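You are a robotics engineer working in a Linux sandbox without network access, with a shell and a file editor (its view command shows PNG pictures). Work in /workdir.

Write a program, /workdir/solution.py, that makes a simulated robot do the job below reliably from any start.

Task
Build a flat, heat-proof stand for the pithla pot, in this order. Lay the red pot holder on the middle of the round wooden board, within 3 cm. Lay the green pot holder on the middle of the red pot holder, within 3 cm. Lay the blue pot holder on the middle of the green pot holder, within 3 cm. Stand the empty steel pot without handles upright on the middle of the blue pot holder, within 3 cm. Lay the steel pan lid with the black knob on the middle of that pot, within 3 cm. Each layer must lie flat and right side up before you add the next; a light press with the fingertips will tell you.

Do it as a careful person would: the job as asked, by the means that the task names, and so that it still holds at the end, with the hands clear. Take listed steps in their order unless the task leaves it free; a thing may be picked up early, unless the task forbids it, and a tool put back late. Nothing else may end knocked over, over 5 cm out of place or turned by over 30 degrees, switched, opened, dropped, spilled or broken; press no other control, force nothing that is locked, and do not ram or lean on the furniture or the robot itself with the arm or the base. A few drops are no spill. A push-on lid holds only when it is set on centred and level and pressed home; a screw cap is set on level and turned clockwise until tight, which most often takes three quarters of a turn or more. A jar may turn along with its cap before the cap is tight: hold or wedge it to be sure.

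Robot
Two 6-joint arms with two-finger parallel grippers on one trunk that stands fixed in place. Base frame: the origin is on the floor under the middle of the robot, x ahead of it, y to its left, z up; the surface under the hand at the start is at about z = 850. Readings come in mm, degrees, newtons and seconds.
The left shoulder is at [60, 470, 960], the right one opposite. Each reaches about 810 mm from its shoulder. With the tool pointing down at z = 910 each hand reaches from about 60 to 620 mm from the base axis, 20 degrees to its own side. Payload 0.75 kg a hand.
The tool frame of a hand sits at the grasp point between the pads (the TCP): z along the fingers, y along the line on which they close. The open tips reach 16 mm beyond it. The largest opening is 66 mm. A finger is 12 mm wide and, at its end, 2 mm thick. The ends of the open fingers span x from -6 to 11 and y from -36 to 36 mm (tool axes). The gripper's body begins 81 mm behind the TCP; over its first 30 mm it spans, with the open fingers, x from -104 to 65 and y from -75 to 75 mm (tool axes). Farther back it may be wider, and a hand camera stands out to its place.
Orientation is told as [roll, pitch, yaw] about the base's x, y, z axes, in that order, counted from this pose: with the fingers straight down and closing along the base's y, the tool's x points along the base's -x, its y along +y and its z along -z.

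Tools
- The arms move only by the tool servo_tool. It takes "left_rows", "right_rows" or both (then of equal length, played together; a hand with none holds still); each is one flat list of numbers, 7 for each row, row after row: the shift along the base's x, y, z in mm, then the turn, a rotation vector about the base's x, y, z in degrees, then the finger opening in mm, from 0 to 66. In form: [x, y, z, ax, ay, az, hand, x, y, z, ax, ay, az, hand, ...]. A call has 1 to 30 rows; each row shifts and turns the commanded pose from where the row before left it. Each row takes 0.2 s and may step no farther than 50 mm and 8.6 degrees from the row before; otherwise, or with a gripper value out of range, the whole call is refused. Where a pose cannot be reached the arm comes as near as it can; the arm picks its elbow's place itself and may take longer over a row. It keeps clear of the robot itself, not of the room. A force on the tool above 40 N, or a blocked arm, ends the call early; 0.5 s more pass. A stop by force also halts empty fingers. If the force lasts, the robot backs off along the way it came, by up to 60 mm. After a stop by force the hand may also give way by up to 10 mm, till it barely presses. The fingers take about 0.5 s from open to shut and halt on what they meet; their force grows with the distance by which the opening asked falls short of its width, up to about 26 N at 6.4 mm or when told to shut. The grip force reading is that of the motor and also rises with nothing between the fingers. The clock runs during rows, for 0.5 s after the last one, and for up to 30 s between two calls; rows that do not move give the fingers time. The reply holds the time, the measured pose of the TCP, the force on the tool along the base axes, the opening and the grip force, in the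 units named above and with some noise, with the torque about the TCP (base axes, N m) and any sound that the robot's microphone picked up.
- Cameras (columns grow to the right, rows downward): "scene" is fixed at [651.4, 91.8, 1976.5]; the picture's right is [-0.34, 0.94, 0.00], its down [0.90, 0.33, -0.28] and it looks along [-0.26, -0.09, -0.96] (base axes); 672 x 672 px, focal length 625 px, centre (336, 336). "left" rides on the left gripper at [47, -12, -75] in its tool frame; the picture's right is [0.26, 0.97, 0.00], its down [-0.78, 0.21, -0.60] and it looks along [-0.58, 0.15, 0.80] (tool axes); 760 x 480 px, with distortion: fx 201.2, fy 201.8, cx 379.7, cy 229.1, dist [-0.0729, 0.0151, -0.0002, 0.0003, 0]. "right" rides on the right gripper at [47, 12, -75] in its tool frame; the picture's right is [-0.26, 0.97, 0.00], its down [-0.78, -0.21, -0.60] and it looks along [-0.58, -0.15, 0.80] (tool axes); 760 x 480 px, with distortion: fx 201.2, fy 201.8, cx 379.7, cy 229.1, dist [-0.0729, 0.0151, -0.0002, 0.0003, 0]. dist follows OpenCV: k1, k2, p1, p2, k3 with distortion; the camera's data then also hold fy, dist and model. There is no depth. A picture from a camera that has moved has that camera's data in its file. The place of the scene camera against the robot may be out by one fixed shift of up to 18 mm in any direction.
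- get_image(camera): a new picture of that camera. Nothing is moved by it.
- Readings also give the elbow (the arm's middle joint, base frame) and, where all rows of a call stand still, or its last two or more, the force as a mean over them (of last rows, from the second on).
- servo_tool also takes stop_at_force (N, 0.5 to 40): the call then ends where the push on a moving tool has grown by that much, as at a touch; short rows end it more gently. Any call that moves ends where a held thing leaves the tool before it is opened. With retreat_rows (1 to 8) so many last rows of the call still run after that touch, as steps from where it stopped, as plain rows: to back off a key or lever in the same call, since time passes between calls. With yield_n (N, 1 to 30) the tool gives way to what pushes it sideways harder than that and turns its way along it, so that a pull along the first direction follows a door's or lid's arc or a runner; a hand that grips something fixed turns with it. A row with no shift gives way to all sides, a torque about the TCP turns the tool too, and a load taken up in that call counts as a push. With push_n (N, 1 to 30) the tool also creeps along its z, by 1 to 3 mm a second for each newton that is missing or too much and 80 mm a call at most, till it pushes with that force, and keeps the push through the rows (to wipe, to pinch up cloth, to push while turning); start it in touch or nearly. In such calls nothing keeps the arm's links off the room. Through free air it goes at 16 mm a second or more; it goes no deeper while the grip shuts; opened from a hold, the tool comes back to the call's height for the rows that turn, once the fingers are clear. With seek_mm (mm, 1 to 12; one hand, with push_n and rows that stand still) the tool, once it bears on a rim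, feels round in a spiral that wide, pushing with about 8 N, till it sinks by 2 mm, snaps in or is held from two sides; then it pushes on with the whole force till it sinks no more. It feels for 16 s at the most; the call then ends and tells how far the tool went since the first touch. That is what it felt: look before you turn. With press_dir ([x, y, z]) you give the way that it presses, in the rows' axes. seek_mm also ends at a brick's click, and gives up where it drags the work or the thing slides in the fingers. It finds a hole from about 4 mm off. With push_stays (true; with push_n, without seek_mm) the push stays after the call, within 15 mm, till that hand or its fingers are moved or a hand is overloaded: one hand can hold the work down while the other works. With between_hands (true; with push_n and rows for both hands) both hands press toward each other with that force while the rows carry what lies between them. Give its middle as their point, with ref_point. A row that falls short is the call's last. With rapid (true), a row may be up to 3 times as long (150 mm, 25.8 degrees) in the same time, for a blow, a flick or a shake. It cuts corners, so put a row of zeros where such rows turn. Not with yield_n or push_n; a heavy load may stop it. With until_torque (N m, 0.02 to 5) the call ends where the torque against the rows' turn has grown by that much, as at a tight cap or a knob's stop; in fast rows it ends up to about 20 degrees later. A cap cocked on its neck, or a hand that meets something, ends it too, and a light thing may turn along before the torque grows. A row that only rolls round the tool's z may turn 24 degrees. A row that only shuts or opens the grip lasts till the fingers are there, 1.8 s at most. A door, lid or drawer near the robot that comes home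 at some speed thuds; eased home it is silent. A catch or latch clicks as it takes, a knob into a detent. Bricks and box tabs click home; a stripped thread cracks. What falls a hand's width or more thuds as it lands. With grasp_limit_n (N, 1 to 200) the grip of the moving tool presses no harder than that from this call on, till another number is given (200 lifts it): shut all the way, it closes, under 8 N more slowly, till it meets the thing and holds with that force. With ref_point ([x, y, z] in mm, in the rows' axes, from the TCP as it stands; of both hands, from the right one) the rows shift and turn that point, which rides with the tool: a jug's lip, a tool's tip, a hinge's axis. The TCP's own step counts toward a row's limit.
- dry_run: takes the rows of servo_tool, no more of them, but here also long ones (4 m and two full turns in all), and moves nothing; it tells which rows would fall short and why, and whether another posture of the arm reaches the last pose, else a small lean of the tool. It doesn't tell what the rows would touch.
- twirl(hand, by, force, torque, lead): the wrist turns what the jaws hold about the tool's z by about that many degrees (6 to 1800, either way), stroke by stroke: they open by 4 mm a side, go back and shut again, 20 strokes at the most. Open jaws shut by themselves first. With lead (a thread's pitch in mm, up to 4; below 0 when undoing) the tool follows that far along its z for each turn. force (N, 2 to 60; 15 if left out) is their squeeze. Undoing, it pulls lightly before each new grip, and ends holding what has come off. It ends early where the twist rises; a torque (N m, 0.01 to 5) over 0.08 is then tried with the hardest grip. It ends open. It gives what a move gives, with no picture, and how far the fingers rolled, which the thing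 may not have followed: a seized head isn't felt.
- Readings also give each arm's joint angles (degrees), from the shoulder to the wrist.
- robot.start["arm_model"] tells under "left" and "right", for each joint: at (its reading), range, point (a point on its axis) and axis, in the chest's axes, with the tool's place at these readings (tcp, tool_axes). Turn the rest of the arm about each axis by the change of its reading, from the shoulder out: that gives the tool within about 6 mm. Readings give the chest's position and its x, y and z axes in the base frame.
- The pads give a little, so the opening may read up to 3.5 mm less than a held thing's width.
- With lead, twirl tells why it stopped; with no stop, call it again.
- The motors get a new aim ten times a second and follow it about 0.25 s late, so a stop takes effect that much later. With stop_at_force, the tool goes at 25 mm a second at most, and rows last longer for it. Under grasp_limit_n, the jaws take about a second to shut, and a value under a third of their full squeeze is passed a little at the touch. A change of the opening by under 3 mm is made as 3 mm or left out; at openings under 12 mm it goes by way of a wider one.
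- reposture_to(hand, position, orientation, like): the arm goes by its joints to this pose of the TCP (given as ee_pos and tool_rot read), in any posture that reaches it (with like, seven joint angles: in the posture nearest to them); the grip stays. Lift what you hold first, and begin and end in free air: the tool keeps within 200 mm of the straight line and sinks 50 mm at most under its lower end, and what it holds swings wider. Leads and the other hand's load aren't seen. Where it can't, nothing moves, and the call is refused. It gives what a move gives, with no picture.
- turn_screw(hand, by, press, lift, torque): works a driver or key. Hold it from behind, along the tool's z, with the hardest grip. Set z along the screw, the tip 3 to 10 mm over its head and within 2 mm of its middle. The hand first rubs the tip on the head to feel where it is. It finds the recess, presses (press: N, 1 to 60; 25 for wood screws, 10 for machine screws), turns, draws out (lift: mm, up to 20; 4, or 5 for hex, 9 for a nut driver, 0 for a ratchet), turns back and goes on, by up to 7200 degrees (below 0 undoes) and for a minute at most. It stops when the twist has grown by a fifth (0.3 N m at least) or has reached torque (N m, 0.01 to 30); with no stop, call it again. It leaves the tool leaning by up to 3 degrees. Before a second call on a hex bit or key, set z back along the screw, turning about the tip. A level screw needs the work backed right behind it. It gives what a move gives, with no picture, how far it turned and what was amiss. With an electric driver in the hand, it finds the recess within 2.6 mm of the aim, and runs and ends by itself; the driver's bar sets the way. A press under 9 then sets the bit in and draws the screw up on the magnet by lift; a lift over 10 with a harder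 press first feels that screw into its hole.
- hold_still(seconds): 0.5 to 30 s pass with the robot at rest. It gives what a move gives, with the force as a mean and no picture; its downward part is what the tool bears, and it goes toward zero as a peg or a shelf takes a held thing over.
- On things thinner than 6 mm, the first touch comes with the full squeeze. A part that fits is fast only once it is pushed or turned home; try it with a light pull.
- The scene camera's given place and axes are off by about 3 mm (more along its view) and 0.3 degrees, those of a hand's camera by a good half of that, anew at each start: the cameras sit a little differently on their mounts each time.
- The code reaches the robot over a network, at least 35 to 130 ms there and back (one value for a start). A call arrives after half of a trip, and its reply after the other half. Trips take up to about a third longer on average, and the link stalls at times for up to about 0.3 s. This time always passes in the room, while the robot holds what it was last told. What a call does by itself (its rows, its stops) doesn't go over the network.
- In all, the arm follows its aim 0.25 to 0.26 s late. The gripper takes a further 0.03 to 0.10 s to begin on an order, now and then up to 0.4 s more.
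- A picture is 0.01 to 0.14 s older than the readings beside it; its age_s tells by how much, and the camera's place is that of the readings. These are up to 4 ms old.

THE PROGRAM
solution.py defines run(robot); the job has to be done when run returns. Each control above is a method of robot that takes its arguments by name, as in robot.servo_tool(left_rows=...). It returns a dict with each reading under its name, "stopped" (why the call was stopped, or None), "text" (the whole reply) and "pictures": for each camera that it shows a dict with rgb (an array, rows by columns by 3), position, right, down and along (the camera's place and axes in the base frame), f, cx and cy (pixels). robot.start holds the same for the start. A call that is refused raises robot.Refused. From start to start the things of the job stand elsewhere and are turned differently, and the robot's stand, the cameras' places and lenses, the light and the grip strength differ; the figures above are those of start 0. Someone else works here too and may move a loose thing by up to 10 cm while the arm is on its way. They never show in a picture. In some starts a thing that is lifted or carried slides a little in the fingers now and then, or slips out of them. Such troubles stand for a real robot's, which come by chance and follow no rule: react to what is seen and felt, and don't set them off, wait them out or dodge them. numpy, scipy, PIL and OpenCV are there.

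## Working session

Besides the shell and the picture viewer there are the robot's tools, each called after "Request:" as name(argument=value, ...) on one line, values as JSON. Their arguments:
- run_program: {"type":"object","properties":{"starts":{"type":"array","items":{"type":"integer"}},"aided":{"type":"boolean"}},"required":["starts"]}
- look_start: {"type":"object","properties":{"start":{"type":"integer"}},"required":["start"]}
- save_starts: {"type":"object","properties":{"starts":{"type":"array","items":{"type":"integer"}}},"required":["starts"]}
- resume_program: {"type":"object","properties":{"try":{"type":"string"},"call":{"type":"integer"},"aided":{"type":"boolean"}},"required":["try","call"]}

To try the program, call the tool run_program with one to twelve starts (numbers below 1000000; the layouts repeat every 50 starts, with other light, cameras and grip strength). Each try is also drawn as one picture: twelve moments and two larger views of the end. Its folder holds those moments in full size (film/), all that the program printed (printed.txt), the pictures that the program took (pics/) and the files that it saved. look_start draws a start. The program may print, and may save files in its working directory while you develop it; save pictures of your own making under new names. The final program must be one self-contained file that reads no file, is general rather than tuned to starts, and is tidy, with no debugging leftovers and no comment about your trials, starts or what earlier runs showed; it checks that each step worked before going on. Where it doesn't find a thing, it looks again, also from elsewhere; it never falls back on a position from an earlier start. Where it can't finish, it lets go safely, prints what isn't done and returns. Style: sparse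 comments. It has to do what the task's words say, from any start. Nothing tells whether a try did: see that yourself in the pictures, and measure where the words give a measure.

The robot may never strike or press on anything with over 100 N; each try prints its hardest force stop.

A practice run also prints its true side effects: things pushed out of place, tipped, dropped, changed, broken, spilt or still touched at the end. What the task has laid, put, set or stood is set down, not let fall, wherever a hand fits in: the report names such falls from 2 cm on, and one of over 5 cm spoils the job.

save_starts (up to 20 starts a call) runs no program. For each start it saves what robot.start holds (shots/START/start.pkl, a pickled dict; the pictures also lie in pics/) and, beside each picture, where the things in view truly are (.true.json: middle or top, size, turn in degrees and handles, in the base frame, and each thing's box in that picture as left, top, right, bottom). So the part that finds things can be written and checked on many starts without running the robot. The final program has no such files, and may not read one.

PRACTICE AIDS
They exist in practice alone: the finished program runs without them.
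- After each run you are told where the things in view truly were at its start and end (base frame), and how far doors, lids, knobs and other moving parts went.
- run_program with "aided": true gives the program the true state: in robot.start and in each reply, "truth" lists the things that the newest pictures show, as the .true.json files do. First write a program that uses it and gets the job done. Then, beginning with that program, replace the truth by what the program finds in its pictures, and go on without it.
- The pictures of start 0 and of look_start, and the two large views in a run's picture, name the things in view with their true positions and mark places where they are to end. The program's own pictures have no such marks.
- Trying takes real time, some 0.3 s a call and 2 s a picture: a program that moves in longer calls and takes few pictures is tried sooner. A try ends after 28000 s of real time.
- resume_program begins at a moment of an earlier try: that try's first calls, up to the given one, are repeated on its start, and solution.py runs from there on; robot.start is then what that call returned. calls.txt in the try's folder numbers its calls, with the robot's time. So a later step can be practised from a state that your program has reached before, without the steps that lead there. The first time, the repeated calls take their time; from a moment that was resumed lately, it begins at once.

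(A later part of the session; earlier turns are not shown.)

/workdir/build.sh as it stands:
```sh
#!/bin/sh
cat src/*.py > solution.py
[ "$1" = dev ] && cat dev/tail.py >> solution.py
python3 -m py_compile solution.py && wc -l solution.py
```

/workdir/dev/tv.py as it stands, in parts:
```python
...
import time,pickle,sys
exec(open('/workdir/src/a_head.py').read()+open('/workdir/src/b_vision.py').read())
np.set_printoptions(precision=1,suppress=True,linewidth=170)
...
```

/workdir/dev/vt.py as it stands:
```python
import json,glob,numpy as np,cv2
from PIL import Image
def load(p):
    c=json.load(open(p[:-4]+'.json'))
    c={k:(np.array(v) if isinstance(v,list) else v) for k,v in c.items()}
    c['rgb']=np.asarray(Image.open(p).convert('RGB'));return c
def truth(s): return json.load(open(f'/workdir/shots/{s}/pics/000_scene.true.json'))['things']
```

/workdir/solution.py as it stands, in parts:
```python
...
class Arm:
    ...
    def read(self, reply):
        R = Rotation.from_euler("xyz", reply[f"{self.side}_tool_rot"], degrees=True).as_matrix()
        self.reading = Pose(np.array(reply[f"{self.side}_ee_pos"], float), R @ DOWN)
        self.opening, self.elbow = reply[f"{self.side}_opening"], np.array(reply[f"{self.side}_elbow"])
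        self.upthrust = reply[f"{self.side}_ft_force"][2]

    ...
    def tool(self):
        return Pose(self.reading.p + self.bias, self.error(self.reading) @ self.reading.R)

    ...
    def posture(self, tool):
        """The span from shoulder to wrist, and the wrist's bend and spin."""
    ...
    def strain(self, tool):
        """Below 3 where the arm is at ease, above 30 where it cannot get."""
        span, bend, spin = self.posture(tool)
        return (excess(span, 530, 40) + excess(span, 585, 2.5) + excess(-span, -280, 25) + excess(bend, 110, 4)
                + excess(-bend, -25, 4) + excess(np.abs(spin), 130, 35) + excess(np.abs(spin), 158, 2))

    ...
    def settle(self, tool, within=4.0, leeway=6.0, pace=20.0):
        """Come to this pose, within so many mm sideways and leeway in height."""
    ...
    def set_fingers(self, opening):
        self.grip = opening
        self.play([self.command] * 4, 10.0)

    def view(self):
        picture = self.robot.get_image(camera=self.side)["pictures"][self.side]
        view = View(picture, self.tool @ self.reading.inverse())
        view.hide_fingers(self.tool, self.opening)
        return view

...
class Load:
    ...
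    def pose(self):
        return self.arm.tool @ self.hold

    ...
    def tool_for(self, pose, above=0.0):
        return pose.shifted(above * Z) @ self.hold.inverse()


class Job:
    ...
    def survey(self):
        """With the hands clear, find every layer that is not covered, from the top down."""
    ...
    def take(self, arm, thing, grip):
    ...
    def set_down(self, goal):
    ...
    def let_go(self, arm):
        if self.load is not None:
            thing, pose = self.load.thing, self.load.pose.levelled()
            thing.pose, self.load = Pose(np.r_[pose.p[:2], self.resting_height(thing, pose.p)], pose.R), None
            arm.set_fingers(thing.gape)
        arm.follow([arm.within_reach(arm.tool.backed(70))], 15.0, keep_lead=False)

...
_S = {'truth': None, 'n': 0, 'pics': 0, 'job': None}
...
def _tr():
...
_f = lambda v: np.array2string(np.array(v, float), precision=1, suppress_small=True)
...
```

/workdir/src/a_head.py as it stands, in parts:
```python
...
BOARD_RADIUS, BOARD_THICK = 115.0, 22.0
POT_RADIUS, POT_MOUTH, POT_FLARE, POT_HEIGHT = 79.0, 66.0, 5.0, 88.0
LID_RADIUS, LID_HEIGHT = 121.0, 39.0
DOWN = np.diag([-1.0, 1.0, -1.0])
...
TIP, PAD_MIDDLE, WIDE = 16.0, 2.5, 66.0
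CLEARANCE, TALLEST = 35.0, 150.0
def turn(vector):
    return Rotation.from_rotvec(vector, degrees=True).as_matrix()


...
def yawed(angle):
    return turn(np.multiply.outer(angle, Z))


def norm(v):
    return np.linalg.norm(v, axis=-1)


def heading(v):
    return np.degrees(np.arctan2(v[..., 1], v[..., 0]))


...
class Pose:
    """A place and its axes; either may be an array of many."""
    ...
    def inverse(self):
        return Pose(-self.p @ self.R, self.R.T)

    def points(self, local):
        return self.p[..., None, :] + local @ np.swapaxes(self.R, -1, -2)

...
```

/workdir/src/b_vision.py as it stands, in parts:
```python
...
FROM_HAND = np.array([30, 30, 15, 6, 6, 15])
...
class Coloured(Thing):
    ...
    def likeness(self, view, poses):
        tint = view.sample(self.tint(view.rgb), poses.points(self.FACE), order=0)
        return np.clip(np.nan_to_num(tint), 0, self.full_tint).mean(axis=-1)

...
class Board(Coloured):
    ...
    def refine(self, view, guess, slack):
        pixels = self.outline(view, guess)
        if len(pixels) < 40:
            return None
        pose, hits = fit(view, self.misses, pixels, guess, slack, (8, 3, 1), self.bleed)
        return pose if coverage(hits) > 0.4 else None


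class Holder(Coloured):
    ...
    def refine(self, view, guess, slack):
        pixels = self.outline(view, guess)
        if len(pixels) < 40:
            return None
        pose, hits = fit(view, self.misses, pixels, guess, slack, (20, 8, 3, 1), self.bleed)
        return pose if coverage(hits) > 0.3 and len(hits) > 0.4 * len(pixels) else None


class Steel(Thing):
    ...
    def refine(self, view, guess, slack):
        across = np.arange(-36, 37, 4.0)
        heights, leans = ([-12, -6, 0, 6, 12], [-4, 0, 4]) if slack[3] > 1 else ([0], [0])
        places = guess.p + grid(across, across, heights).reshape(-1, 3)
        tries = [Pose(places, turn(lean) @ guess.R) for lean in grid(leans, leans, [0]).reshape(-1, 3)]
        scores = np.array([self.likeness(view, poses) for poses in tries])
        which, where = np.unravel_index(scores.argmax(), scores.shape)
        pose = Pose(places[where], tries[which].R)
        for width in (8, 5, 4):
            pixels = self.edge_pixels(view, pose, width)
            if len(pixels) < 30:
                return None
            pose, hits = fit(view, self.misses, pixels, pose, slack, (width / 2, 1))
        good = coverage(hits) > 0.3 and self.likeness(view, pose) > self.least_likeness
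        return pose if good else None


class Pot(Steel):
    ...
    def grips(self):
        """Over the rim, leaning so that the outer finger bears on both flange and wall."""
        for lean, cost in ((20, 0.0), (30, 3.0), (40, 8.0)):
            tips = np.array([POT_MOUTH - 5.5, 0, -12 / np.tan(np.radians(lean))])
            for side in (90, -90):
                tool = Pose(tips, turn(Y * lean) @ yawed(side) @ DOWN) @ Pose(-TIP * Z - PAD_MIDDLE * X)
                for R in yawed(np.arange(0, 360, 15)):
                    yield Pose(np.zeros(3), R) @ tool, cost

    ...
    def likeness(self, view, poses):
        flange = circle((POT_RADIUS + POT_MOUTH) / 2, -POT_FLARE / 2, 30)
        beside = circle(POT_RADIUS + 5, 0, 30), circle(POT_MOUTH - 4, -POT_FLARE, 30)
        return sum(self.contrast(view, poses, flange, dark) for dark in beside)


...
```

```bash
cd /workdir && cat src/e_job.py dev/tail.py
```

```text
# ---------------------------------------------------------------- the job

WELL_CENTRED, CENTRED, FLAT, MOST_MOVES = 14.0, 22.0, 10.0, 8


class Stuck(Exception):
    """The job cannot be finished."""


@dataclass
class Load:
    """A thing in a hand: its pose in the tool's axes, and where it was taken from."""
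    arm: Arm
    thing: Thing
    hold: Pose
    source: Pose

    @property
    def pose(self):
        return self.arm.tool @ self.hold

    @property
    def gripped(self):
        return self.thing.width[0] < self.arm.opening < self.thing.width[1]

    def tool_for(self, pose, above=0.0):
        return pose.shifted(above * Z) @ self.hold.inverse()


class Job:
    def __init__(self, robot):
        self.robot = robot
        self.arms = [Arm(robot, "left"), Arm(robot, "right")]
        self.layers = [Board("round board"), Holder("red pot holder", 0), Holder("green pot holder", 1),
                       Holder("blue pot holder", 2), Pot("steel pot"), Lid("pan lid")]
        self.built = 1
        self.clutter = self.counter = self.load = self.probe = None
        self.felt, self.moves = {}, dict.fromkeys(self.layers, 0)

    # -- knowing where things are

    def heights(self, without=None):
        heights = np.full(CELLS.shape[:2], COUNTER) if self.clutter is None else self.clutter.copy()
        if without is not None:
            heights[without.distance(without.pose, CELLS) < 20] = COUNTER
        for thing in self.layers:
            if thing is not without and thing.pose is not None:
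                heights = np.maximum(heights, thing.top * (thing.distance(thing.pose, CELLS) < CELL / 2))
        return heights

    def scene(self):
        view = View(self.robot.get_image(camera="scene")["pictures"]["scene"])
        for arm in self.arms:
            arm.hide_in(view)
        return view

    def offset(self, level):
        """How far this layer's middle is from that of the layer that belongs under it."""
        base, thing = self.layers[level - 1:level + 1]
        return norm(thing.middle(thing.pose) - base.middle(base.pose))

    def resting_height(self, thing, places):
        """The height of the thing's origin if it lies at these places, on the counter or on a lower layer."""
        z = np.full(places.shape[:-1], COUNTER + thing.rise)
        for base in self.layers[:self.layers.index(thing)]:
            if base.pose is not None:
                over = norm(places[..., :2] - base.pose.p[:2]) < 0.8 * base.radius
                z = np.maximum(z, over * (base.top + thing.rise))
        return z

    def find(self, view, thing, within=np.inf, slack=FROM_ABOVE):
        """The thing's pose, no farther than this from where it was, or None."""
        places = CELLS[30::thing.stride, ::thing.stride].reshape(-1, 3).copy()
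        if thing.pose is not None:
            places = places[norm(places[:, :2] - thing.pose.p[:2]) < within]
        places[:, 2] = self.resting_height(thing, places)
        guess = thing.search(view, places)
        pose = thing.refine(view, guess, slack)
        return pose and view.at_height(pose, self.resting_height(thing, guess.p)).levelled()

    def seek(self, thing):
        """Look once more from above, then from each hand in several places."""
        pose = self.find(self.scene(), thing)
        for arm in self.arms:
            for bearing in (-50, -15, 20):
                if pose is None:
                    R = yawed(bearing * arm.sign)
                    self.travel(arm, Pose(arm.shoulder + R @ [330, 0, 170], R @ DOWN))
                    pose = self.find(arm.view(), thing, slack=FROM_HAND)
            self.park(arm)
        if pose is None:
            raise Stuck(f"the {thing.name} was not found")
        return pose

    def survey(self):
        """With the hands clear, find every layer that is not covered, from the top down."""
        for arm in self.arms:
            self.park(arm)
        view = self.scene()
        for level, thing in reversed(list(enumerate(self.layers))):
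            known = thing.pose is not None and thing is not self.layers[-1]
            if known and self.offset(level + 1) < CENTRED:
                continue
            over = [t for t in self.layers[level + 1:] if known and norm(t.pose.p[:2] - thing.pose.p[:2]) < 150]
            pose = self.find(view, thing, 150)
            if pose is None and level + 1 < self.built:
                pose = Pose(np.r_[self.layers[level + 1].pose.p[:2], thing.pose.p[2]], thing.pose.R)
            thing.pose = pose or (thing.pose if over else self.find(view, thing) or self.seek(thing))
            thing.hide_in(view, thing.pose)
        if self.clutter is None:
            self.clutter = find_clutter(view, self.layers)
            self.counter = cv2.convexHull(np.float32([thing.pose.p[:2] for thing in self.layers]))

    def glance(self, view):
        """While a thing is carried, notice whether another has been moved."""
        self.load.thing.hide_in(view, self.load.pose)
        for thing in self.layers[self.built - 1:]:
            pose = None if thing is self.load.thing else self.find(view, thing, 130)
            if pose is not None and norm(pose.p - thing.pose.p) > 12:
                thing.pose = pose

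    # -- the empty hand

    def travel(self, arm, tool):
        arm.follow([*route(arm, arm.tool, tool, padded(self.heights()))[1], tool], 40.0, keep_lead=False)

    def park(self, arm):
        if norm(arm.tool.p - arm.home.p) > 50:
            self.travel(arm, arm.home)

    def press(self, thing):
        """Feel with the fingertips at what height the arm reads this layer's top."""
        if self.probe is None:
            place = self.layers[0].pose.p
            options = [(arm, yawed(heading(place - arm.shoulder)) @ turn(-Y * lean) @ DOWN, lean / 10)
                       for arm in self.arms for lean in (0, 10, 20, 30)]
            self.probe = min(options, key=lambda o: o[0].strain(Pose(place + 170 * Z, o[1])) + o[2])[:2]
        arm, R = self.probe
        spot, arm.grip = thing.press_spot(R)
        tool = Pose(spot, R).backed(TIP)
        self.travel(arm, arm.within_reach(tool.shifted(45 * Z)))
        arm.settle(tool.shifted(20 * Z), 5.0, 8.0)
        self.felt[thing] = arm.reading.p[2] if arm.touch_down(tool, 30) else np.nan
        arm.follow([arm.within_reach(tool.shifted(50 * Z))], keep_lead=False)

    def lies_flat(self, thing, base):
        self.press(thing)
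        return abs(self.felt[thing] - self.felt[base] - (thing.top - base.top)) < FLAT

    # -- taking and setting down

    def seat(self, thing, R):
        base = self.layers[self.built - 1]
        middle = base.middle(base.pose) - thing.middle(Pose(np.zeros(3), R))
        return Pose(np.r_[middle, base.top + thing.rise], R)

    def choose(self, thing):
        seats = stacked([self.seat(thing, R) for R in yawed(np.arange(0, 360, 15))])
        move = Planner(self.arms, thing, self.heights(thing)).best(seats, self.counter)
        if move.cost > HOPELESS:
            raise Stuck(f"no grip on the {thing.name} is within reach")
        return move

    def sight(self, arm, thing, slack):
        """Correct the hand's pose by how its camera sees the thing. Returns whether it was seen."""
        seen = thing.refine(arm.view(), thing.pose, slack)
        if seen is None:
            return False
        relative, before = arm.tool.inverse() @ seen, thing.pose
        arm.calibrate(before @ relative.inverse())
        thing.pose = arm.tool @ relative
        if norm(thing.pose.p - before.p) > 25:
            raise Trouble(f"the {thing.name} has been moved")
        return True

    def take(self, arm, thing, grip):
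        arm.grip = thing.gape
        wrist = (thing.pose @ grip).backed(HAND + 75)
        peek = turn(thing.peek * limited(np.cross(-Z, thing.pose.p - wrist.p), 1.0))
        self.travel(arm, arm.within_reach(Pose(wrist.p, peek @ wrist.R).backed(-HAND)))
        if not self.sight(arm, thing, FROM_HAND):
            raise Trouble(f"the {thing.name} is not where it was")
        for back in (45, 24):
            arm.settle(arm.within_reach((thing.pose @ grip).backed(back)))
            self.sight(arm, thing, FROM_CLOSE)
        tool = thing.pose @ grip
        if isinstance(thing, Holder):
            arm.settle(tool.shifted(8 * Z), 1.8, 4.0)
            arm.touch_down(tool, 5)
        else:
            arm.settle(tool, 2.5, 3.0, 10.0)
        if norm(arm.tool.p - tool.p) > 9:
            raise Trouble(f"the fingers did not get to the {thing.name}")
        arm.set_fingers(0.0)
        self.load = Load(arm, thing, arm.tool.inverse() @ thing.pose, thing.pose.levelled())
        self.check_grip()

    def check_grip(self):
        if not self.load.gripped:
            raise Trouble(f"the {self.load.thing.name} is not in the fingers")

    def measure_hold(self):
        """See anew how the thing sits in the fingers."""
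        self.check_grip()
        load = self.load
        seen = load.thing.refine(load.arm.view(), load.pose, FROM_HAND / 3)
        if seen is not None:
            load.hold = load.arm.tool.inverse() @ seen

    def carry(self, goal):
        load = self.load
        start, end = load.tool_for(load.pose.levelled()), load.tool_for(goal, CLEARANCE)
        cost, way = route(load.arm, start, end, padded(self.heights(load.thing)), load.hold, load.thing.underside)
        for first in range(0, len(way), 8):
            load.arm.follow(way[first:first + 8])
            self.check_grip()
        self.measure_hold()

    def align(self, goal):
        """Hover over the goal, by what the scene camera sees of the thing. Returns its last view."""
        load, arm = self.load, self.load.arm
        for _ in range(3):
            arm.settle(load.tool_for(goal, 28), 4.0, 9.0)
            view, believed = self.scene(), load.pose
            seen = load.thing.refine(view, believed, FROM_ABOVE)
            shift = np.zeros(3) if seen is None else view.at_height(seen, believed.p[2]).p - believed.p
            arm.bias = arm.bias + shift
            if norm(shift) < 8:
                break
        return view

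    def set_down(self, goal):
        load, arm = self.load, self.load.arm
        arm.settle(load.tool_for(goal, 18), 3.0, 9.0)
        self.check_grip()
        if not arm.touch_down(load.tool_for(goal), 40):
            raise Trouble(f"the {load.thing.name} met nothing to rest on")
        if isinstance(load.thing, Steel):
            arm.follow([arm.tool], 6.0, keep_lead=False)
        self.let_go(arm)

    def let_go(self, arm):
        if self.load is not None:
            thing, pose = self.load.thing, self.load.pose.levelled()
            thing.pose, self.load = Pose(np.r_[pose.p[:2], self.resting_height(thing, pose.p)], pose.R), None
            arm.set_fingers(thing.gape)
        arm.follow([arm.within_reach(arm.tool.backed(70))], 15.0, keep_lead=False)

    def lay(self, thing):
        for arm in self.arms:
            self.park(arm)
        move = self.choose(thing)
        self.take(move.arm, thing, move.grip)
        move.arm.settle(self.load.tool_for(self.load.source, CLEARANCE), 6.0, 12.0, 10.0)
        self.measure_hold()
        view, goal = self.scene(), move.goal
        for attempt in range(3):
            self.glance(view)
            aim = self.seat(thing, goal.R) if move.onto_stack else goal
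            if attempt and norm(aim.p - goal.p) < 1:
                break
            goal = aim
            self.carry(goal)
            view = self.align(goal)
        self.set_down(goal)

    def recover(self):
        """Put back what is still held, and get the hands clear."""
        load = self.load
        if load is not None and load.gripped:
            self.carry(load.source)
            self.set_down(load.source)
        elif load is not None:
            self.let_go(load.arm)
        else:
            for arm in self.arms:
                if norm(arm.tool.p - arm.home.p) > 50:
                    self.let_go(arm)

    # -- the whole

    def advance(self):
        """Look, then check the newest layer or bring it nearer to its place."""
        self.survey()
        while self.built > 1 and self.offset(self.built - 1) > CENTRED:
            self.built -= 1
        if self.built == len(self.layers):
            return True
        base, thing = self.layers[self.built - 1:self.built + 1]
        if base not in self.felt:
            self.press(base)
        elif self.offset(self.built) < (WELL_CENTRED if self.moves[thing] < 3 else CENTRED) and self.lies_flat(thing, base):
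            self.built += 1
        elif self.moves[thing] < MOST_MOVES:
            self.moves[thing] += 1
            self.lay(thing)
        else:
            raise Stuck(f"the {thing.name} would not lie flat in the middle")
        return False

    def build(self):
        troubled = False
        for _ in range(60):
            try:
                if troubled:
                    self.recover()
                troubled = False
                if self.advance():
                    return
            except Trouble as trouble:
                print(f"Trying again: {trouble}")
                troubled = True
        raise Stuck("too many steps went wrong")


def run(robot):
    Job(robot).build()


# ---- development logging
import time as _time, traceback as _tb
np.set_printoptions(precision=1, suppress=True, linewidth=200)
_log = open('log.txt', 'w')
def L(*a):
    print(*a, file=_log, flush=True)
_S = {'truth': None, 'n': 0, 'pics': 0, 'job': None}
class _Proxy:
    def __init__(s, r): s.r = r; s.start = r.start; s.Refused = r.Refused
    def servo_tool(s, **k):
        r = s.r.servo_tool(**k); _S['n'] += 1; _S['last'] = r; return r
    def get_image(s, **k):
        r = s.r.get_image(**k); _S['n'] += 1; _S['pics'] += 1; _S['truth'] = r.get('truth')
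        L(f"  [{_S['n']}] PIC {_S['pics']} {k['camera']}", _tr()); return r
def _tr():
    T = _S['truth']; J = _S['job']; th = _S.get('thing')
    if not isinstance(T, list) or th is None or th.pose is None: return ''
    key = {'round': 'board', 'steel': 'steel pot', 'pan': 'pan lid'}.get(th.name.split()[0], 'holder')
    c = [t for t in T if key in t['name']]
    if not c: return ''
    ref = th.pose.p + [0, 0, 0]
    if J.load and J.load.thing is th: ref = J.load.pose.p
    t = min(c, key=lambda t: norm(np.array(t['centre']) - ref))
    return f"truth {t['centre']} yaw {t.get('yaw')} tilt {t.get('tilt')} z {t.get('foot_top_z')}"
_play = Arm.play
def play(s, commands, pace):
    try: _play(s, commands, pace)
    finally:
        r = _S['last']
        L(f"  [{_S['n']}] {s.side[0]} p", s.reading.p, 'lead', s.command.p - s.reading.p, turn_of(s.command.R @ s.reading.R.T), 'op', s.opening, 'f', np.array(r[s.side + '_ft_force']), np.array(s.posture(s.reading)), r['stopped'] or '')
Arm.play = play
def _wrap(cls, name, after=None, loud=False):
    f = getattr(cls, name)
    def g(s, *a, **k):
        for x in a:
            if isinstance(x, Thing):
                if name in ('lay', 'press'): _S['thing'] = x
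                break
        L(name.upper(), *[x.name for x in a if isinstance(x, Thing)])
        try: r = f(s, *a, **k)
        except Trouble as e:
            L('TROUBLE', name, e); raise
        if after:
            m = after(s, r, *a); L('  =>', name, m)
            if loud: print(f"[{_S['n']}]", name, m)
        return r
    setattr(cls, name, g)
_f = lambda v: np.array2string(np.array(v, float), precision=1, suppress_small=True)
_wrap(Job, 'sight', lambda s, r, arm, th, sl: f"{r} bias {_f(arm.bias)} twist {_f(arm.twist)}")
_wrap(Job, 'choose', lambda s, m, th: f"{th.name[:5]} {m.arm.side} cost {m.cost:.0f} lean {np.degrees(np.arccos(min(1,-m.grip.R[2,2]))):.0f} camx {m.grip.R[0,0]:.1f} {'stack' if m.onto_stack else 'relay'} {_f(m.goal.p)}", True)
_wrap(Job, 'measure_hold', lambda s, h: f"hold {_f(s.load.hold.p)} lean {_f(s.load.pose.lean)} pose {_f(s.load.pose.p)} op {s.load.arm.opening}")
_wrap(Job, 'survey', lambda s, r: ' '.join(f"{t.name[:3]}{_f(t.pose.p)}{t.pose.yaw:.0f}" for t in s.layers) + ' off ' + _f([s.offset(i) for i in range(1,6)]))
_wrap(Job, 'press', lambda s, r, th: f"{th.name[:5]} felt {s.felt[th]:.1f} top {th.top:.0f}")
_wrap(Job, 'align', lambda s, r, g: f"bias {_f(s.load.arm.bias)}")
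for _n in ('take', 'carry', 'set_down', 'lay', 'let_go', 'seek', 'recover'): _wrap(Job, _n)
_init = Job.__init__
def init(s, robot): _init(s, robot); _S['job'] = s
Job.__init__ = init
_run = run
def run(robot):
    try: _run(_Proxy(robot))
    except Exception:
        L(_tb.format_exc()); print(_tb.format_exc()[-600:])
```

```bash
cd /workdir && cat dev/x_pot.py && cat dev/hv.py && ls runs | tail -8 && cat dev/tp.py
```

```text
def _exp(robot):
    J = Job(robot); J.survey(); pot = J.layers[4]; _S['thing'] = pot; arm = J.arms[1]
    for lean, d in ((10, 33), (10, 48), (0, 40), (20, 18), (20, 25), (30, 12), (30, 18)):
        a = heading(arm.shoulder - pot.pose.p)
        tips = np.array([72.5 - d * np.tan(np.radians(lean)), 0, -d])
        grip = Pose(np.zeros(3), pot.pose.R.T @ yawed(a - 20)) @ Pose(tips, turn(Y * lean) @ yawed(-90) @ DOWN) @ Pose(-TIP * Z - PAD_MIDDLE * X)
        if abs(arm.posture(pot.pose @ grip)[2]) > 90:
            grip = grip @ Pose(np.zeros(3), yawed(180))
        try:
            J.take(arm, pot, grip); h0 = J.load.hold
            robot.get_image(camera='scene'); t0 = _tr()
            arm.settle(J.load.tool_for(J.load.source, CLEARANCE), 6.0, 12.0, 10.0)
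            v = arm.view(); best = None
            for k in (0, 6, -6, 12, -12, 18):
                g = arm.tool @ Pose(np.zeros(3), turn(X * k)) @ h0
                p = pot.refine(v, g, FROM_HAND)
                if p is not None and (best is None or pot.likeness(v, p) > best[0]): best = (pot.likeness(v, p), p)
            if best:
                h = arm.tool.inverse() @ best[1]; J.load.hold = h
                rim = h.inverse().points(np.array([[2.5, 0, TIP], [2.5, 0, 0]]))
                print(lean, d, 'op', arm.opening, 'closed', t0[-40:], '| lifted', _tr()[-32:], '| lean in pot', _f(np.degrees(np.arccos(-h.R[2, 2]))), 'h', _f(h.p), 'R', _f(h.R[:, 2] * 57.3), 'tips r,z', _f([norm(rim[0, :2]), rim[0, 2]]), f'{best[0]:.2f}')
            else: print(lean, d, 'op', arm.opening, 'not seen', _tr())
            J.set_down(J.load.source)
        except Trouble as e:
            print(lean, d, e, arm.opening); arm.set_fingers(56); J.let_go(arm)
        J.survey(); print('   after', _tr()[6:])
_run = _exp
from vt import *
import time,pickle,sys
exec(''.join(open(f).read() for f in sorted(glob.glob('/workdir/src/*.py'))))
np.set_printoptions(precision=1,suppress=True,linewidth=170)
def handview(path,opening):
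    c=load(path);s=1 if 'right' in path else -1
    A=np.array([[-0.26*s,0.97,0],[-0.78,-0.21*s,-0.6],[-0.58,-0.15*s,0.8]])
    W=np.array([c['right'],c['down'],c['along']]);U,_,V=np.linalg.svd(W.T@A);R=U@V
    tool=Pose(c['position']-R@[47,12*s,-75],R);v=View(c);v.hide_fingers(tool,opening);return v,tool
def draw(v,th,pose,col=(255,255,0)):
    im=((v.rgb/255)**0.7*255).astype('uint8').copy();im[v.clear==0]//=2
    rings=[circle(r,z,200) for r,z,_ in th.edges] if isinstance(th,Steel) else [th.rim()]
    for ring in rings:
        for p in v.pixels(pose.points(ring)): cv2.circle(im,tuple(np.round(p).astype(int).tolist()),1 if len(ring)>99 else 2,col,-1 if len(ring)<99 else 0)
    return im
006_start22
006_start9
007_start0
008_start0
009_start0
010_start0
010_start1
011_start17
from vt import *
import time,pickle,sys
exec(''.join(open(f).read() for f in sorted(glob.glob('/workdir/src/*.py'))))
np.set_printoptions(precision=0,suppress=True,linewidth=170)
class Fake: pass
def tpose(th,t):
    c=np.array(t['centre']);c[2]=t['foot_top_z'][0]+th.rise
    if isinstance(th,Holder):
        R=yawed(t['yaw']+90);return Pose(c-9.75*R[:,0],R)
    return Pose(c)
def setup(s):
    r=Fake();r.start=pickle.load(open(f'/workdir/shots/{s}/start.pkl','rb'))
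    J=Job(r);T=truth(s);T=[T[1],T[0]]+T[2:6]
    for th,t in zip(J.layers,T): th.pose=tpose(th,t)
    v=View(r.start['pictures']['scene'])
    for a in J.arms: a.hide_in(v)
    J.clutter=find_clutter(v,J.layers);J.counter=cv2.convexHull(np.float32([t.pose.p[:2] for t in J.layers]))
    return J,v
if __name__=='__main__':
  for s in map(int,sys.argv[1:]):
    J,v=setup(s);out=f'{s}: ';t0=time.time()
    for base,th in zip(J.layers,J.layers[1:]):
        out+=f'| {th.name[:3]} '
        for k in range(4):
            try: m=J.choose(th,base)
            except Stuck as e: out+='STUCK';break
            g=th.pose@m.grip
            w=route(m.arm,g.shifted(35*Z),m.goal.shifted(35*Z)@m.grip,padded(J.heights(th)),m.grip.inverse(),th.underside)[1]
            hi=max((p@m.grip.inverse()).p[2] for p in w)-th.rise-850
            out+=f'{m.arm.side[0]}{m.cost:.0f} L{np.degrees(np.arccos(min(1,-g.R[2,2]))):.0f} h{hi:.0f} '+('' if m.onto_stack else f'>{m.goal.p[:2]} ')
            th.pose=m.goal
            if m.onto_stack:break
    print(out,f'{time.time()-t0:.0f}s',flush=True)
```

```bash
cd /workdir && python3 - <<'E'
import re
p='src/a_head.py';s=open(p).read()
s=s.replace("79.0, 66.0, 5.0, 88.0","79.0, 68.8, 3.6, 88.0");open(p,'w').write(s)
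p='src/b_vision.py';s=open(p).read()
s=s.replace("""        for lean, cost in ((20, 0.0), (30, 3.0), (40, 8.0)):
            tips = np.array([POT_MOUTH - 5.5, 0, -12 / np.tan(np.radians(lean))])
""","""        for lean, depth, cost in ((12, 33, 0.0), (20, 19, 2.0), (30, 12, 8.0)):
            tips = np.array([POT_RADIUS - 5.5 - depth * np.tan(np.radians(lean)), 0, -depth])
""")
s=s.replace("across = np.arange(-36, 37, 4.0)","across = np.linspace(-1.2, 1.2, 19) * min(slack[0], 30)")
open(p,'w').write(s)
E
cat > dev/x_pot.py <<'E'
def _exp(robot):
    J = Job(robot); J.survey(); pot = J.layers[4]; _S['thing'] = pot; arm = J.arms[1]
    for lean, d in ((12, 33), (20, 19), (30, 12), (12, 26), (20, 15), (30, 9)):
        a = heading(arm.shoulder - pot.pose.p)
        tips = np.array([73.5 - d * np.tan(np.radians(lean)), 0, -d])
        grip = Pose(np.zeros(3), pot.pose.R.T @ yawed(a - 20)) @ Pose(tips, turn(Y * lean) @ yawed(-90) @ DOWN) @ Pose(-TIP * Z - PAD_MIDDLE * X)
        if abs(arm.posture(pot.pose @ grip)[2]) > 90:
            grip = grip @ Pose(np.zeros(3), yawed(180))
        if arm.strain(pot.pose @ grip) > 20: continue
        try:
            J.take(arm, pot, grip); h0 = J.load.hold
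            arm.settle(J.load.tool_for(J.load.source, CLEARANCE), 6.0, 12.0, 10.0)
            v = arm.view()
            p = pot.refine(v, J.load.pose, FROM_HAND / 3)
            if p:
                h = arm.tool.inverse() @ p; J.load.hold = h
                rim = h.inverse().points(np.array([[2.5, 0, TIP], [2.5, 0, 0]]))
                print(lean, d, 'op', arm.opening, '| lifted', _tr()[6:], '| seen', _f(p.p), _f(p.lean), 'dh', _f(h.p - h0.p), 'tips r,z', _f([norm(rim[0, :2]), rim[0, 2]]), f'{pot.likeness(v, p):.2f}')
            else: print(lean, d, 'op', arm.opening, 'not seen', _tr())
            J.set_down(J.load.source)
        except Trouble as e:
            print(lean, d, e, arm.opening); arm.set_fingers(56); J.let_go(arm)
        J.survey(); print('   after', _tr()[6:], _f(pot.pose.p))
_run = _exp
E
./build.sh dev && cat dev/x_pot.py >> solution.py
```

```text
1091 solution.py
```

Request:
run_program(starts=[17,3], aided=true)

```text
start 17: the program ran to its end; ended at 212 s after 208 calls; force stops 0; side effects: none; picture: runs/012_start17/film.png
truly, at the start (base frame, mm): pot holder middle [327.0, 367.0, 856.0], turned -13.0 degrees; round rolling board middle [370.0, 120.0, 861.0], turned -90.0 degrees; pot holder middle [350.0, -120.0, 856.0], turned -90.0 degrees; pot holder middle [335.0, -337.0, 856.0], turned -92.0 degrees; small steel pot middle [554.0, -198.0, 894.0], turned 1.0 degrees; steel pan lid middle [590.0, 340.0, 870.0], turned -90.0 degrees; top brown cabinet drawer middle [521.0, 150.0, 728.0], slid to 0.0 (shut 0.0, open 575.0)
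truly, at the end (base frame, mm): pot holder middle [327.0, 367.0, 856.0], turned -13.0 degrees; round rolling board middle [370.0, 120.0, 861.0], turned -90.0 degrees; pot holder middle [350.0, -120.0, 856.0], turned -90.0 degrees; pot holder middle [335.0, -337.0, 856.0], turned -92.0 degrees; small steel pot middle [524.0, -209.0, 894.0], turned 5.0 degrees; steel pan lid middle [590.0, 340.0, 870.0], turned -90.0 degrees; chopped green chilli bowl middle [340.0, -590.0, 868.0], turned -90.0 degrees
truly, parts that move: top brown cabinet drawer slides from 0 (shut) to 575 (open) mm: 0 at the start, 0 to 0 on the way, 0 at the end
12 33 op 4.3 | lifted [554.0, -197.0, 921.0] yaw 3.0 tilt 2 z [874.0, 968.0] | seen [ 568.6 -210.1  963.1] [ 1.   0.5 -0. ] dh [  0.6 -10.3   1.8] tips r,z [ 76.2 -32.3] 0.14
   after [542.0, -199.0, 894.0] yaw -2.0 tilt 0 z [850.0, 938.0] [ 545.4 -211.5  938. ]
20 19 op 6.3 | lifted [542.0, -197.0, 931.0] yaw 2.0 tilt 3 z [881.0, 980.0] | seen [ 542.8 -206.5  974.7] [-1.9 -3.2  0. ] dh [-5.4  2.7 -5. ] tips r,z [ 65. -22.] 0.12
   after [540.0, -202.0, 894.0] yaw 3.0 tilt 0 z [850.0, 938.0] [ 543.  -215.1  938. ]
30 12 op 6.9 | lifted [543.0, -201.0, 934.0] yaw 4.0 tilt 4 z [884.0, 984.0] | seen [ 540.  -210.7  979.1] [-0.4 -3.8  0. ] dh [-4.2  0.3 -7.4] tips r,z [ 62.4 -16.2] 0.12
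   after [539.0, -208.0, 894.0] yaw 6.0 tilt 0 z [850.0, 938.0] [ 542.4 -220.8  938. ]
12 26 op 5.9 | lifted [537.0, -209.0, 922.0] yaw 4.0 tilt 2 z [875.0, 969.0] | seen [ 542.9 -220.9  965.7] [ 0.1  1.7 -0. ] dh [0.9 1.6 1.1] tips r,z [ 66.4 -26.3] 0.12
   after [529.0, -211.0, 894.0] yaw 1.0 tilt 0 z [850.0, 938.0] [ 532.  -224.3  938. ]
20 15 op 6.3 | lifted [528.0, -210.0, 925.0] yaw 3.0 tilt 1 z [880.0, 971.0] | seen [ 531.1 -221.1  969.4] [-0.3  0.9  0. ] dh [-2.5  1.7 -1.6] tips r,z [ 64.5 -17.3] 0.14
   after [526.0, -210.0, 894.0] yaw 5.0 tilt 0 z [850.0, 938.0] [ 529.6 -222.6  938. ]
30 9 op 6.6 | lifted [526.0, -212.0, 928.0] yaw 4.0 tilt 1 z [882.0, 974.0] | seen [ 529.3 -221.9  971.2] [-0.6  0.9  0. ] dh [0.2 1.7 0.1] tips r,z [65.9 -9.5] 0.16
   after [524.0, -209.0, 894.0] yaw 5.0 tilt 0 z [850.0, 938.0] [ 527.4 -221.4  938. ]

start 3: the program ran to its end; ended at 6 s after 3 calls; force stops 0; side effects: none; picture: runs/012_start3/film.png
truly, at the start (base frame, mm): pot holder middle [353.0, 475.0, 856.0], turned -178.0 degrees; round rolling board middle [370.0, 220.0, 861.0], turned -90.0 degrees; pot holder middle [308.0, -28.0, 856.0], turned 87.0 degrees; pot holder middle [419.0, -305.0, 856.0], turned 4.0 degrees; small steel pot middle [617.0, 96.0, 894.0], turned -2.0 degrees; steel pan lid middle [590.0, 440.0, 870.0], turned -90.0 degrees; top brown cabinet drawer middle [521.0, 250.0, 728.0], slid to 0.0 (shut 0.0, open 575.0)
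truly, at the end (base frame, mm): pot holder middle [353.0, 475.0, 856.0], turned -178.0 degrees; round rolling board middle [370.0, 220.0, 861.0], turned -90.0 degrees; pot holder middle [308.0, -28.0, 856.0], turned 87.0 degrees; pot holder middle [419.0, -305.0, 856.0], turned 4.0 degrees; small steel pot middle [617.0, 96.0, 894.0], turned -2.0 degrees; steel pan lid middle [590.0, 440.0, 870.0], turned -90.0 degrees; chopped green chilli bowl middle [340.0, -490.0, 868.0], turned -90.0 degrees
truly, parts that move: top brown cabinet drawer slides from 0 (shut) to 575 (open) mm: 0 at the start, 0 to 0 on the way, 0 at the end
```

```bash
cd /workdir && ls runs/012_start17/pics | head -50 && grep -n "PIC\|TAKE\|SET_DOWN" runs/012_start17/log.txt | head -40 && cat dev/mont.py
```

```text
000_left.json
000_left.png
000_right.json
000_right.png
000_scene.json
000_scene.png
004_scene.json
004_scene.png
007_right.json
007_right.png
009_right.json
009_right.png
011_right.json
011_right.png
017_right.json
017_right.png
048_scene.json
048_scene.png
050_right.json
050_right.png
053_right.json
053_right.png
055_right.json
055_right.png
061_right.json
061_right.png
086_scene.json
086_scene.png
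088_right.json
088_right.png
092_right.json
092_right.png
094_right.json
094_right.png
101_right.json
101_right.png
122_scene.json
122_scene.png
124_right.json
124_right.png
126_right.json
126_right.png
129_right.json
129_right.png
134_right.json
134_right.png
156_scene.json
156_scene.png
158_right.json
158_right.png
4:  [3] PIC 1 scene 
6:TAKE steel pot
9:  [5] PIC 2 right truth [554.0, -198.0, 894.0] yaw 1.0 tilt 0 z [850.0, 938.0]
13:  [7] PIC 3 right truth [554.0, -198.0, 894.0] yaw 1.0 tilt 0 z [850.0, 938.0]
17:  [9] PIC 4 right truth [554.0, -198.0, 894.0] yaw 1.0 tilt 0 z [850.0, 938.0]
23:  [14] PIC 5 right truth [554.0, -197.0, 921.0] yaw 3.0 tilt 2 z [874.0, 968.0]
24:SET_DOWN
52:  [40] PIC 6 scene truth [542.0, -199.0, 894.0] yaw -2.0 tilt 0 z [850.0, 938.0]
54:TAKE steel pot
57:  [42] PIC 7 right truth [542.0, -199.0, 894.0] yaw -2.0 tilt 0 z [850.0, 938.0]
61:  [44] PIC 8 right truth [542.0, -199.0, 894.0] yaw -2.0 tilt 0 z [850.0, 938.0]
65:  [46] PIC 9 right truth [542.0, -199.0, 894.0] yaw -2.0 tilt 0 z [850.0, 938.0]
71:  [51] PIC 10 right truth [542.0, -197.0, 931.0] yaw 2.0 tilt 3 z [881.0, 980.0]
72:SET_DOWN
95:  [72] PIC 11 scene truth [540.0, -202.0, 894.0] yaw 3.0 tilt 0 z [850.0, 938.0]
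97:TAKE steel pot
100:  [74] PIC 12 right truth [540.0, -202.0, 894.0] yaw 3.0 tilt 0 z [850.0, 938.0]
105:  [77] PIC 13 right truth [540.0, -202.0, 894.0] yaw 3.0 tilt 0 z [850.0, 938.0]
109:  [79] PIC 14 right truth [540.0, -202.0, 894.0] yaw 3.0 tilt 0 z [850.0, 938.0]
116:  [85] PIC 15 right truth [543.0, -201.0, 934.0] yaw 4.0 tilt 4 z [884.0, 984.0]
117:SET_DOWN
137:  [103] PIC 16 scene truth [539.0, -208.0, 894.0] yaw 6.0 tilt 0 z [850.0, 938.0]
139:TAKE steel pot
142:  [105] PIC 17 right truth [539.0, -208.0, 894.0] yaw 6.0 tilt 0 z [850.0, 938.0]
146:  [107] PIC 18 right truth [539.0, -208.0, 894.0] yaw 6.0 tilt 0 z [850.0, 938.0]
150:  [109] PIC 19 right truth [539.0, -208.0, 894.0] yaw 6.0 tilt 0 z [850.0, 938.0]
156:  [114] PIC 20 right truth [537.0, -209.0, 922.0] yaw 4.0 tilt 2 z [875.0, 969.0]
157:SET_DOWN
178:  [133] PIC 21 scene truth [529.0, -211.0, 894.0] yaw 1.0 tilt 0 z [850.0, 938.0]
180:TAKE steel pot
183:  [135] PIC 22 right truth [529.0, -211.0, 894.0] yaw 1.0 tilt 0 z [850.0, 938.0]
187:  [137] PIC 23 right truth [529.0, -211.0, 894.0] yaw 1.0 tilt 0 z [850.0, 938.0]
191:  [139] PIC 24 right truth [529.0, -211.0, 894.0] yaw 1.0 tilt 0 z [850.0, 938.0]
197:  [144] PIC 25 right truth [528.0, -210.0, 925.0] yaw 3.0 tilt 1 z [880.0, 971.0]
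198:SET_DOWN
227:  [171] PIC 26 scene truth [526.0, -210.0, 894.0] yaw 5.0 tilt 0 z [850.0, 938.0]
229:TAKE steel pot
232:  [173] PIC 27 right truth [526.0, -210.0, 894.0] yaw 5.0 tilt 0 z [850.0, 938.0]
237:  [176] PIC 28 right truth [526.0, -210.0, 894.0] yaw 5.0 tilt 0 z [850.0, 938.0]
241:  [178] PIC 29 right truth [526.0, -210.0, 894.0] yaw 5.0 tilt 0 z [850.0, 938.0]
import sys,numpy as np
from PIL import Image,ImageDraw
# usage: mont.py out cols scale gamma files[:x0,y0,x1,y1]...
out,cols,sc,g=sys.argv[1],int(sys.argv[2]),float(sys.argv[3]),float(sys.argv[4])
ims=[]
for a in sys.argv[5:]:
    p,_,b=a.partition(':')
    im=Image.open(p).convert('RGB')
    if b: im=im.crop(tuple(map(int,b.split(','))))
    im=im.resize((int(im.width*sc),int(im.height*sc)),Image.LANCZOS)
    im=Image.fromarray(((np.asarray(im)/255.)**g*255).astype('uint8'))
    ImageDraw.Draw(im).text((3,3),p.split('/')[-1] if len(p.split('/'))<3 else p.split('/')[-3]+' '+p.split('/')[-1],fill=(255,255,0))
    ims.append(im)
w=max(i.width for i in ims);h=max(i.height for i in ims)
W=Image.new('RGB',(w*cols,h*((len(ims)+cols-1)//cols)))
for i,im in enumerate(ims): W.paste(im,(w*(i%cols),h*(i//cols)))
W.save(out)
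```

```bash
cd /workdir && ls runs/012_start17/pics/*right.png | tr '\n' ' '; P=runs/012_start17/pics; python3 dev/mont.py /tmp/m.png 2 1 0.8 $P/011_right.png $P/017_right.png $P/061_right.png $P/101_right.png; sed -n 5,52p runs/012_start17/log.txt
```

```text
runs/012_start17/pics/000_right.png runs/012_start17/pics/007_right.png runs/012_start17/pics/009_right.png runs/012_start17/pics/011_right.png runs/012_start17/pics/017_right.png runs/012_start17/pics/050_right.png runs/012_start17/pics/053_right.png runs/012_start17/pics/055_right.png runs/012_start17/pics/061_right.png runs/012_start17/pics/088_right.png runs/012_start17/pics/092_right.png runs/012_start17/pics/094_right.png runs/012_start17/pics/101_right.png runs/012_start17/pics/124_right.png runs/012_start17/pics/126_right.png runs/012_start17/pics/129_right.png runs/012_start17/pics/134_right.png runs/012_start17/pics/158_right.png runs/012_start17/pics/160_right.png runs/012_start17/pics/162_right.png runs/012_start17/pics/168_right.png runs/012_start17/pics/200_right.png runs/012_start17/pics/203_right.png runs/012_start17/pics/205_right.png runs/012_start17/pics/212_right.png   => survey rou[369.  110.2 861. ]-0 red[322.3 348.1 856. ]78 gre[ 338.4 -133.   856. ]0 blu[ 324.7 -352.4  856. ]-2 ste[ 557.4 -210.6  938. ]-0 pan[591.1 334.3 851. ]0 off [247.6 487.1 220.  267.8 546. ]
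TAKE steel pot
  [4] r p [ 470.7 -219.2  998.5] lead [ 1.7 -0.1 -4.5] [-0.2 -1.4  0. ] op 56.1 f [2.7 3.4 6.8] [505.3  74.1 -63.5] 
SIGHT steel pot
  [5] PIC 2 right truth [554.0, -198.0, 894.0] yaw 1.0 tilt 0 z [850.0, 938.0]
  => sight True bias [2.7 2.6 6.1] twist [-4.5 -1.8 -0.4]
  [6] r p [ 475.9 -223.1  958.8] lead [ 1.8  1.8 -4.7] [ 0.2 -1.3  0. ] op 56.1 f [2.2 2.2 7.3] [493.   68.5 -66.5] 
SIGHT steel pot
  [7] PIC 3 right truth [554.0, -198.0, 894.0] yaw 1.0 tilt 0 z [850.0, 938.0]
  => sight True bias [1.8 2.7 4.5] twist [-4.6 -2.  -0.5]
  [8] r p [ 480.6 -220.6  940. ] lead [ 2.4  1.8 -5.1] [-0.  -1.7  0.1] op 56.1 f [-0.2  1.   5.3] [492.2  66.4 -67. ] 
SIGHT steel pot
  [9] PIC 4 right truth [554.0, -198.0, 894.0] yaw 1.0 tilt 0 z [850.0, 938.0]
  => sight True bias [1.7 2.1 4.7] twist [-4.5 -2.  -0.5]
  [10] r p [ 487.3 -218.4  916.7] lead [ 1.3  0.8 -5.8] [-0.4 -1.7 -0.3] op 56.1 f [1.6 2.1 6.6] [489.4  62.8 -67.7] 
  [11] r p [ 487.5 -218.9  915.8] lead [ 1.1  1.3 -4.9] [-0.3 -1.7 -0.3] op 4.6 f [1.7 2.  7.5] [489.1  62.7 -67.7] 
  [12] r p [ 485.1 -220.3  930.2] lead [ 3.5  2.7 15.7] [ 0.7 -3.6 -0.2] op 4.3 f [-7.3 -4.3 -9.3] [498.9  68.  -67.6] 
  [13] r p [ 487.9 -219.3  942.3] lead [ 3.1  3.1 24.2] [ 1.6 -4.6 -0.1] op 4.3 f [  0.1  -0.8 -12.2] [503.5  69.4 -67.5] 
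  [14] PIC 5 right truth [554.0, -197.0, 921.0] yaw 3.0 tilt 2 z [874.0, 968.0]
SET_DOWN
  [15] r p [ 479.1 -219.4  941.9] lead [ 0.8  2.2 17. ] [ 1.1 -3.9 -0.1] op 4.3 f [20.1 12.1 -0.9] [494.6  67.7 -66.2] 
  [16] r p [ 477.3 -220.3  938.6] lead [ 1.5  2.7 17.6] [ 1.2 -3.9 -0. ] op 4.3 f [19.8 12.2 -1.1] [491.7  67.  -66. ] 
  [17] r p [ 477.3 -220.   937.9] lead [ 1.3  2.4 15.6] [ 1.1 -3.7 -0.1] op 4.3 f [18.6  9.9 -1. ] [490.8  66.6 -66.1] 
  [18] r p [ 477.9 -219.8  937. ] lead [ 0.7  2.2 13.8] [ 1.  -3.6 -0.1] op 4.3 f [17.  10.2 -0.4] [490.3  66.1 -66.1] 
  [19] r p [ 477.7 -219.8  935.3] lead [ 0.9  2.2 12.8] [ 0.9 -3.4 -0.1] op 4.3 f [15.6  9.2  0.1] [488.8  65.5 -66.1] 
  [20] r p [ 476.7 -220.2  932.9] lead [ 1.4  2.4 12.5] [ 0.9 -3.4 -0. ] op 4.3 f [15.5  9.7 -0.4] [486.9  65.  -65.9] 
  [21] r p [ 476.7 -220.   931.7] lead [ 1.5  2.2 11.1] [ 0.8 -3.3 -0.1] op 4.3 f [14.2  8.5 -0.1] [486.3  64.7 -66. ] 
  [22] r p [ 477.  -220.   930.9] lead [1.3 2.  9.2] [ 0.7 -3.1 -0.1] op 4.3 f [12.9  7.6  0.7] [485.5  64.2 -66. ] 
  [23] r p [ 476.8 -220.   928.5] lead [1.5 2.  8.9] [ 0.6 -2.9 -0.1] op 4.3 f [13.1  6.8  1.1] [483.7  63.5 -65.9] 
  [24] r p [ 476.8 -219.8  927.9] lead [1.5 1.7 6.8] [ 0.6 -2.8 -0.1] op 4.3 f [10.   7.3  1.6] [483.3  63.3 -65.9] 
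  [25] r p [ 476.8 -219.7  926.3] lead [1.5 1.6 5.7] [ 0.5 -2.7 -0.1] op 4.3 f [9.7 6.3 1.9] [482.4  62.8 -65.9] 
  [26] r p [ 476.2 -220.2  923.8] lead [2.1 1.8 5.5] [ 0.4 -2.6 -0.1] op 4.3 f [8.8 6.1 1.7] [480.5  62.2 -65.8] 
  [27] r p [ 477.  -219.7  923.8] lead [1.6 1.3 2.8] [ 0.3 -2.4 -0.1] op 4.3 f [6.1 3.9 2.5] [480.6  62.  -65.8] 
  [28] r p [ 477.2 -219.5  922.9] lead [1.4 1.1 1.1] [ 0.3 -2.3 -0.2] op 4.3 f [7.6 3.9 3.3] [480.2  61.7 -65.9] 
  [29] r p [ 476.2 -220.1  919.6] lead [2.4 1.7 1.7] [ 0.2 -2.3 -0.2] op 4.6 f [6.  3.7 3. ] [477.6  60.9 -65.9] 
  [30] r p [ 476.7 -219.9  919.3] lead [ 2.2  1.4 -0.7] [ 0.1 -2.1 -0.1] op 4.3 f [4.9 2.8 2.8] [477.2  60.5 -65.8] 
  [31] r p [ 476.2 -219.9  917.2] lead [ 2.7  1.4 -1.3] [ 0.  -2.  -0.1] op 4.6 f [5.  2.  3.3] [475.8  60.  -65.7] 
  [32] r p [ 476.5 -219.5  915.6] lead [ 2.8  0.8 -2.4] [-0.1 -1.9 -0.1] op 4.6 f [3.4 2.1 4.7] [475.3  59.6 -65.7] 
  [33] r p [ 476.5 -219.7  914.6] lead [ 2.9  0.6 -4.1] [-0.1 -1.8 -0.1] op 4.6 f [5.7 3.7 9.1] [474.6  59.3 -65.6] 
  [34] r p [ 477.3 -219.6  914.3] lead [ 2.1  0.5 -6.5] [-0.1 -1.5 -0. ] op 4.6 f [ 7.2  5.1 14.1] [474.2  58.9 -65.6] 
  [35] r p [ 476.8 -220.   914.6] lead [2.6 0.9 2.6] [-0.1 -1.7 -0. ] op 4.3 f [-4.9 -2.2 -2.3] [474.3  59.2 -65.7] 
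  [36] r p [ 473.6 -222.1  915.9] lead [ 3.2  2.1 -1.3] [-0.  -1.5  0. ] op 4.3 f [-14.2  -7.9  -3.3] [476.1  61.1 -66.3] 
LET_GO
  [37] r p [ 473.3 -222.2  915.6] lead [ 3.5  2.2 -1. ] [ 0.1 -2.  -0.2] op 56.1 f [-10.9  -5.2  -0.6] [477.3  61.7 -66.8] 
  [38] r p [ 457.9 -225.7  967.6] lead [ 1.2  2.2 16.5] [ 1.3 -3.6 -0. ] op 56.1 f [-1.3 -1.1 -9. ] [496.   74.6 -66.7] 
SURVEY
  [39] r p [ 120.8 -251.1 1067.6] lead [-2.5 -1.  -2.3] [ 0.4 -1.2 -0.1] op 56.1 f [ 3.3  7.  -1.5] [387.7  94.5  -5.5] 
  [40] PIC 6 scene truth [542.0, -199.0, 894.0] yaw -2.0 tilt 0 z [850.0, 938.0]
```

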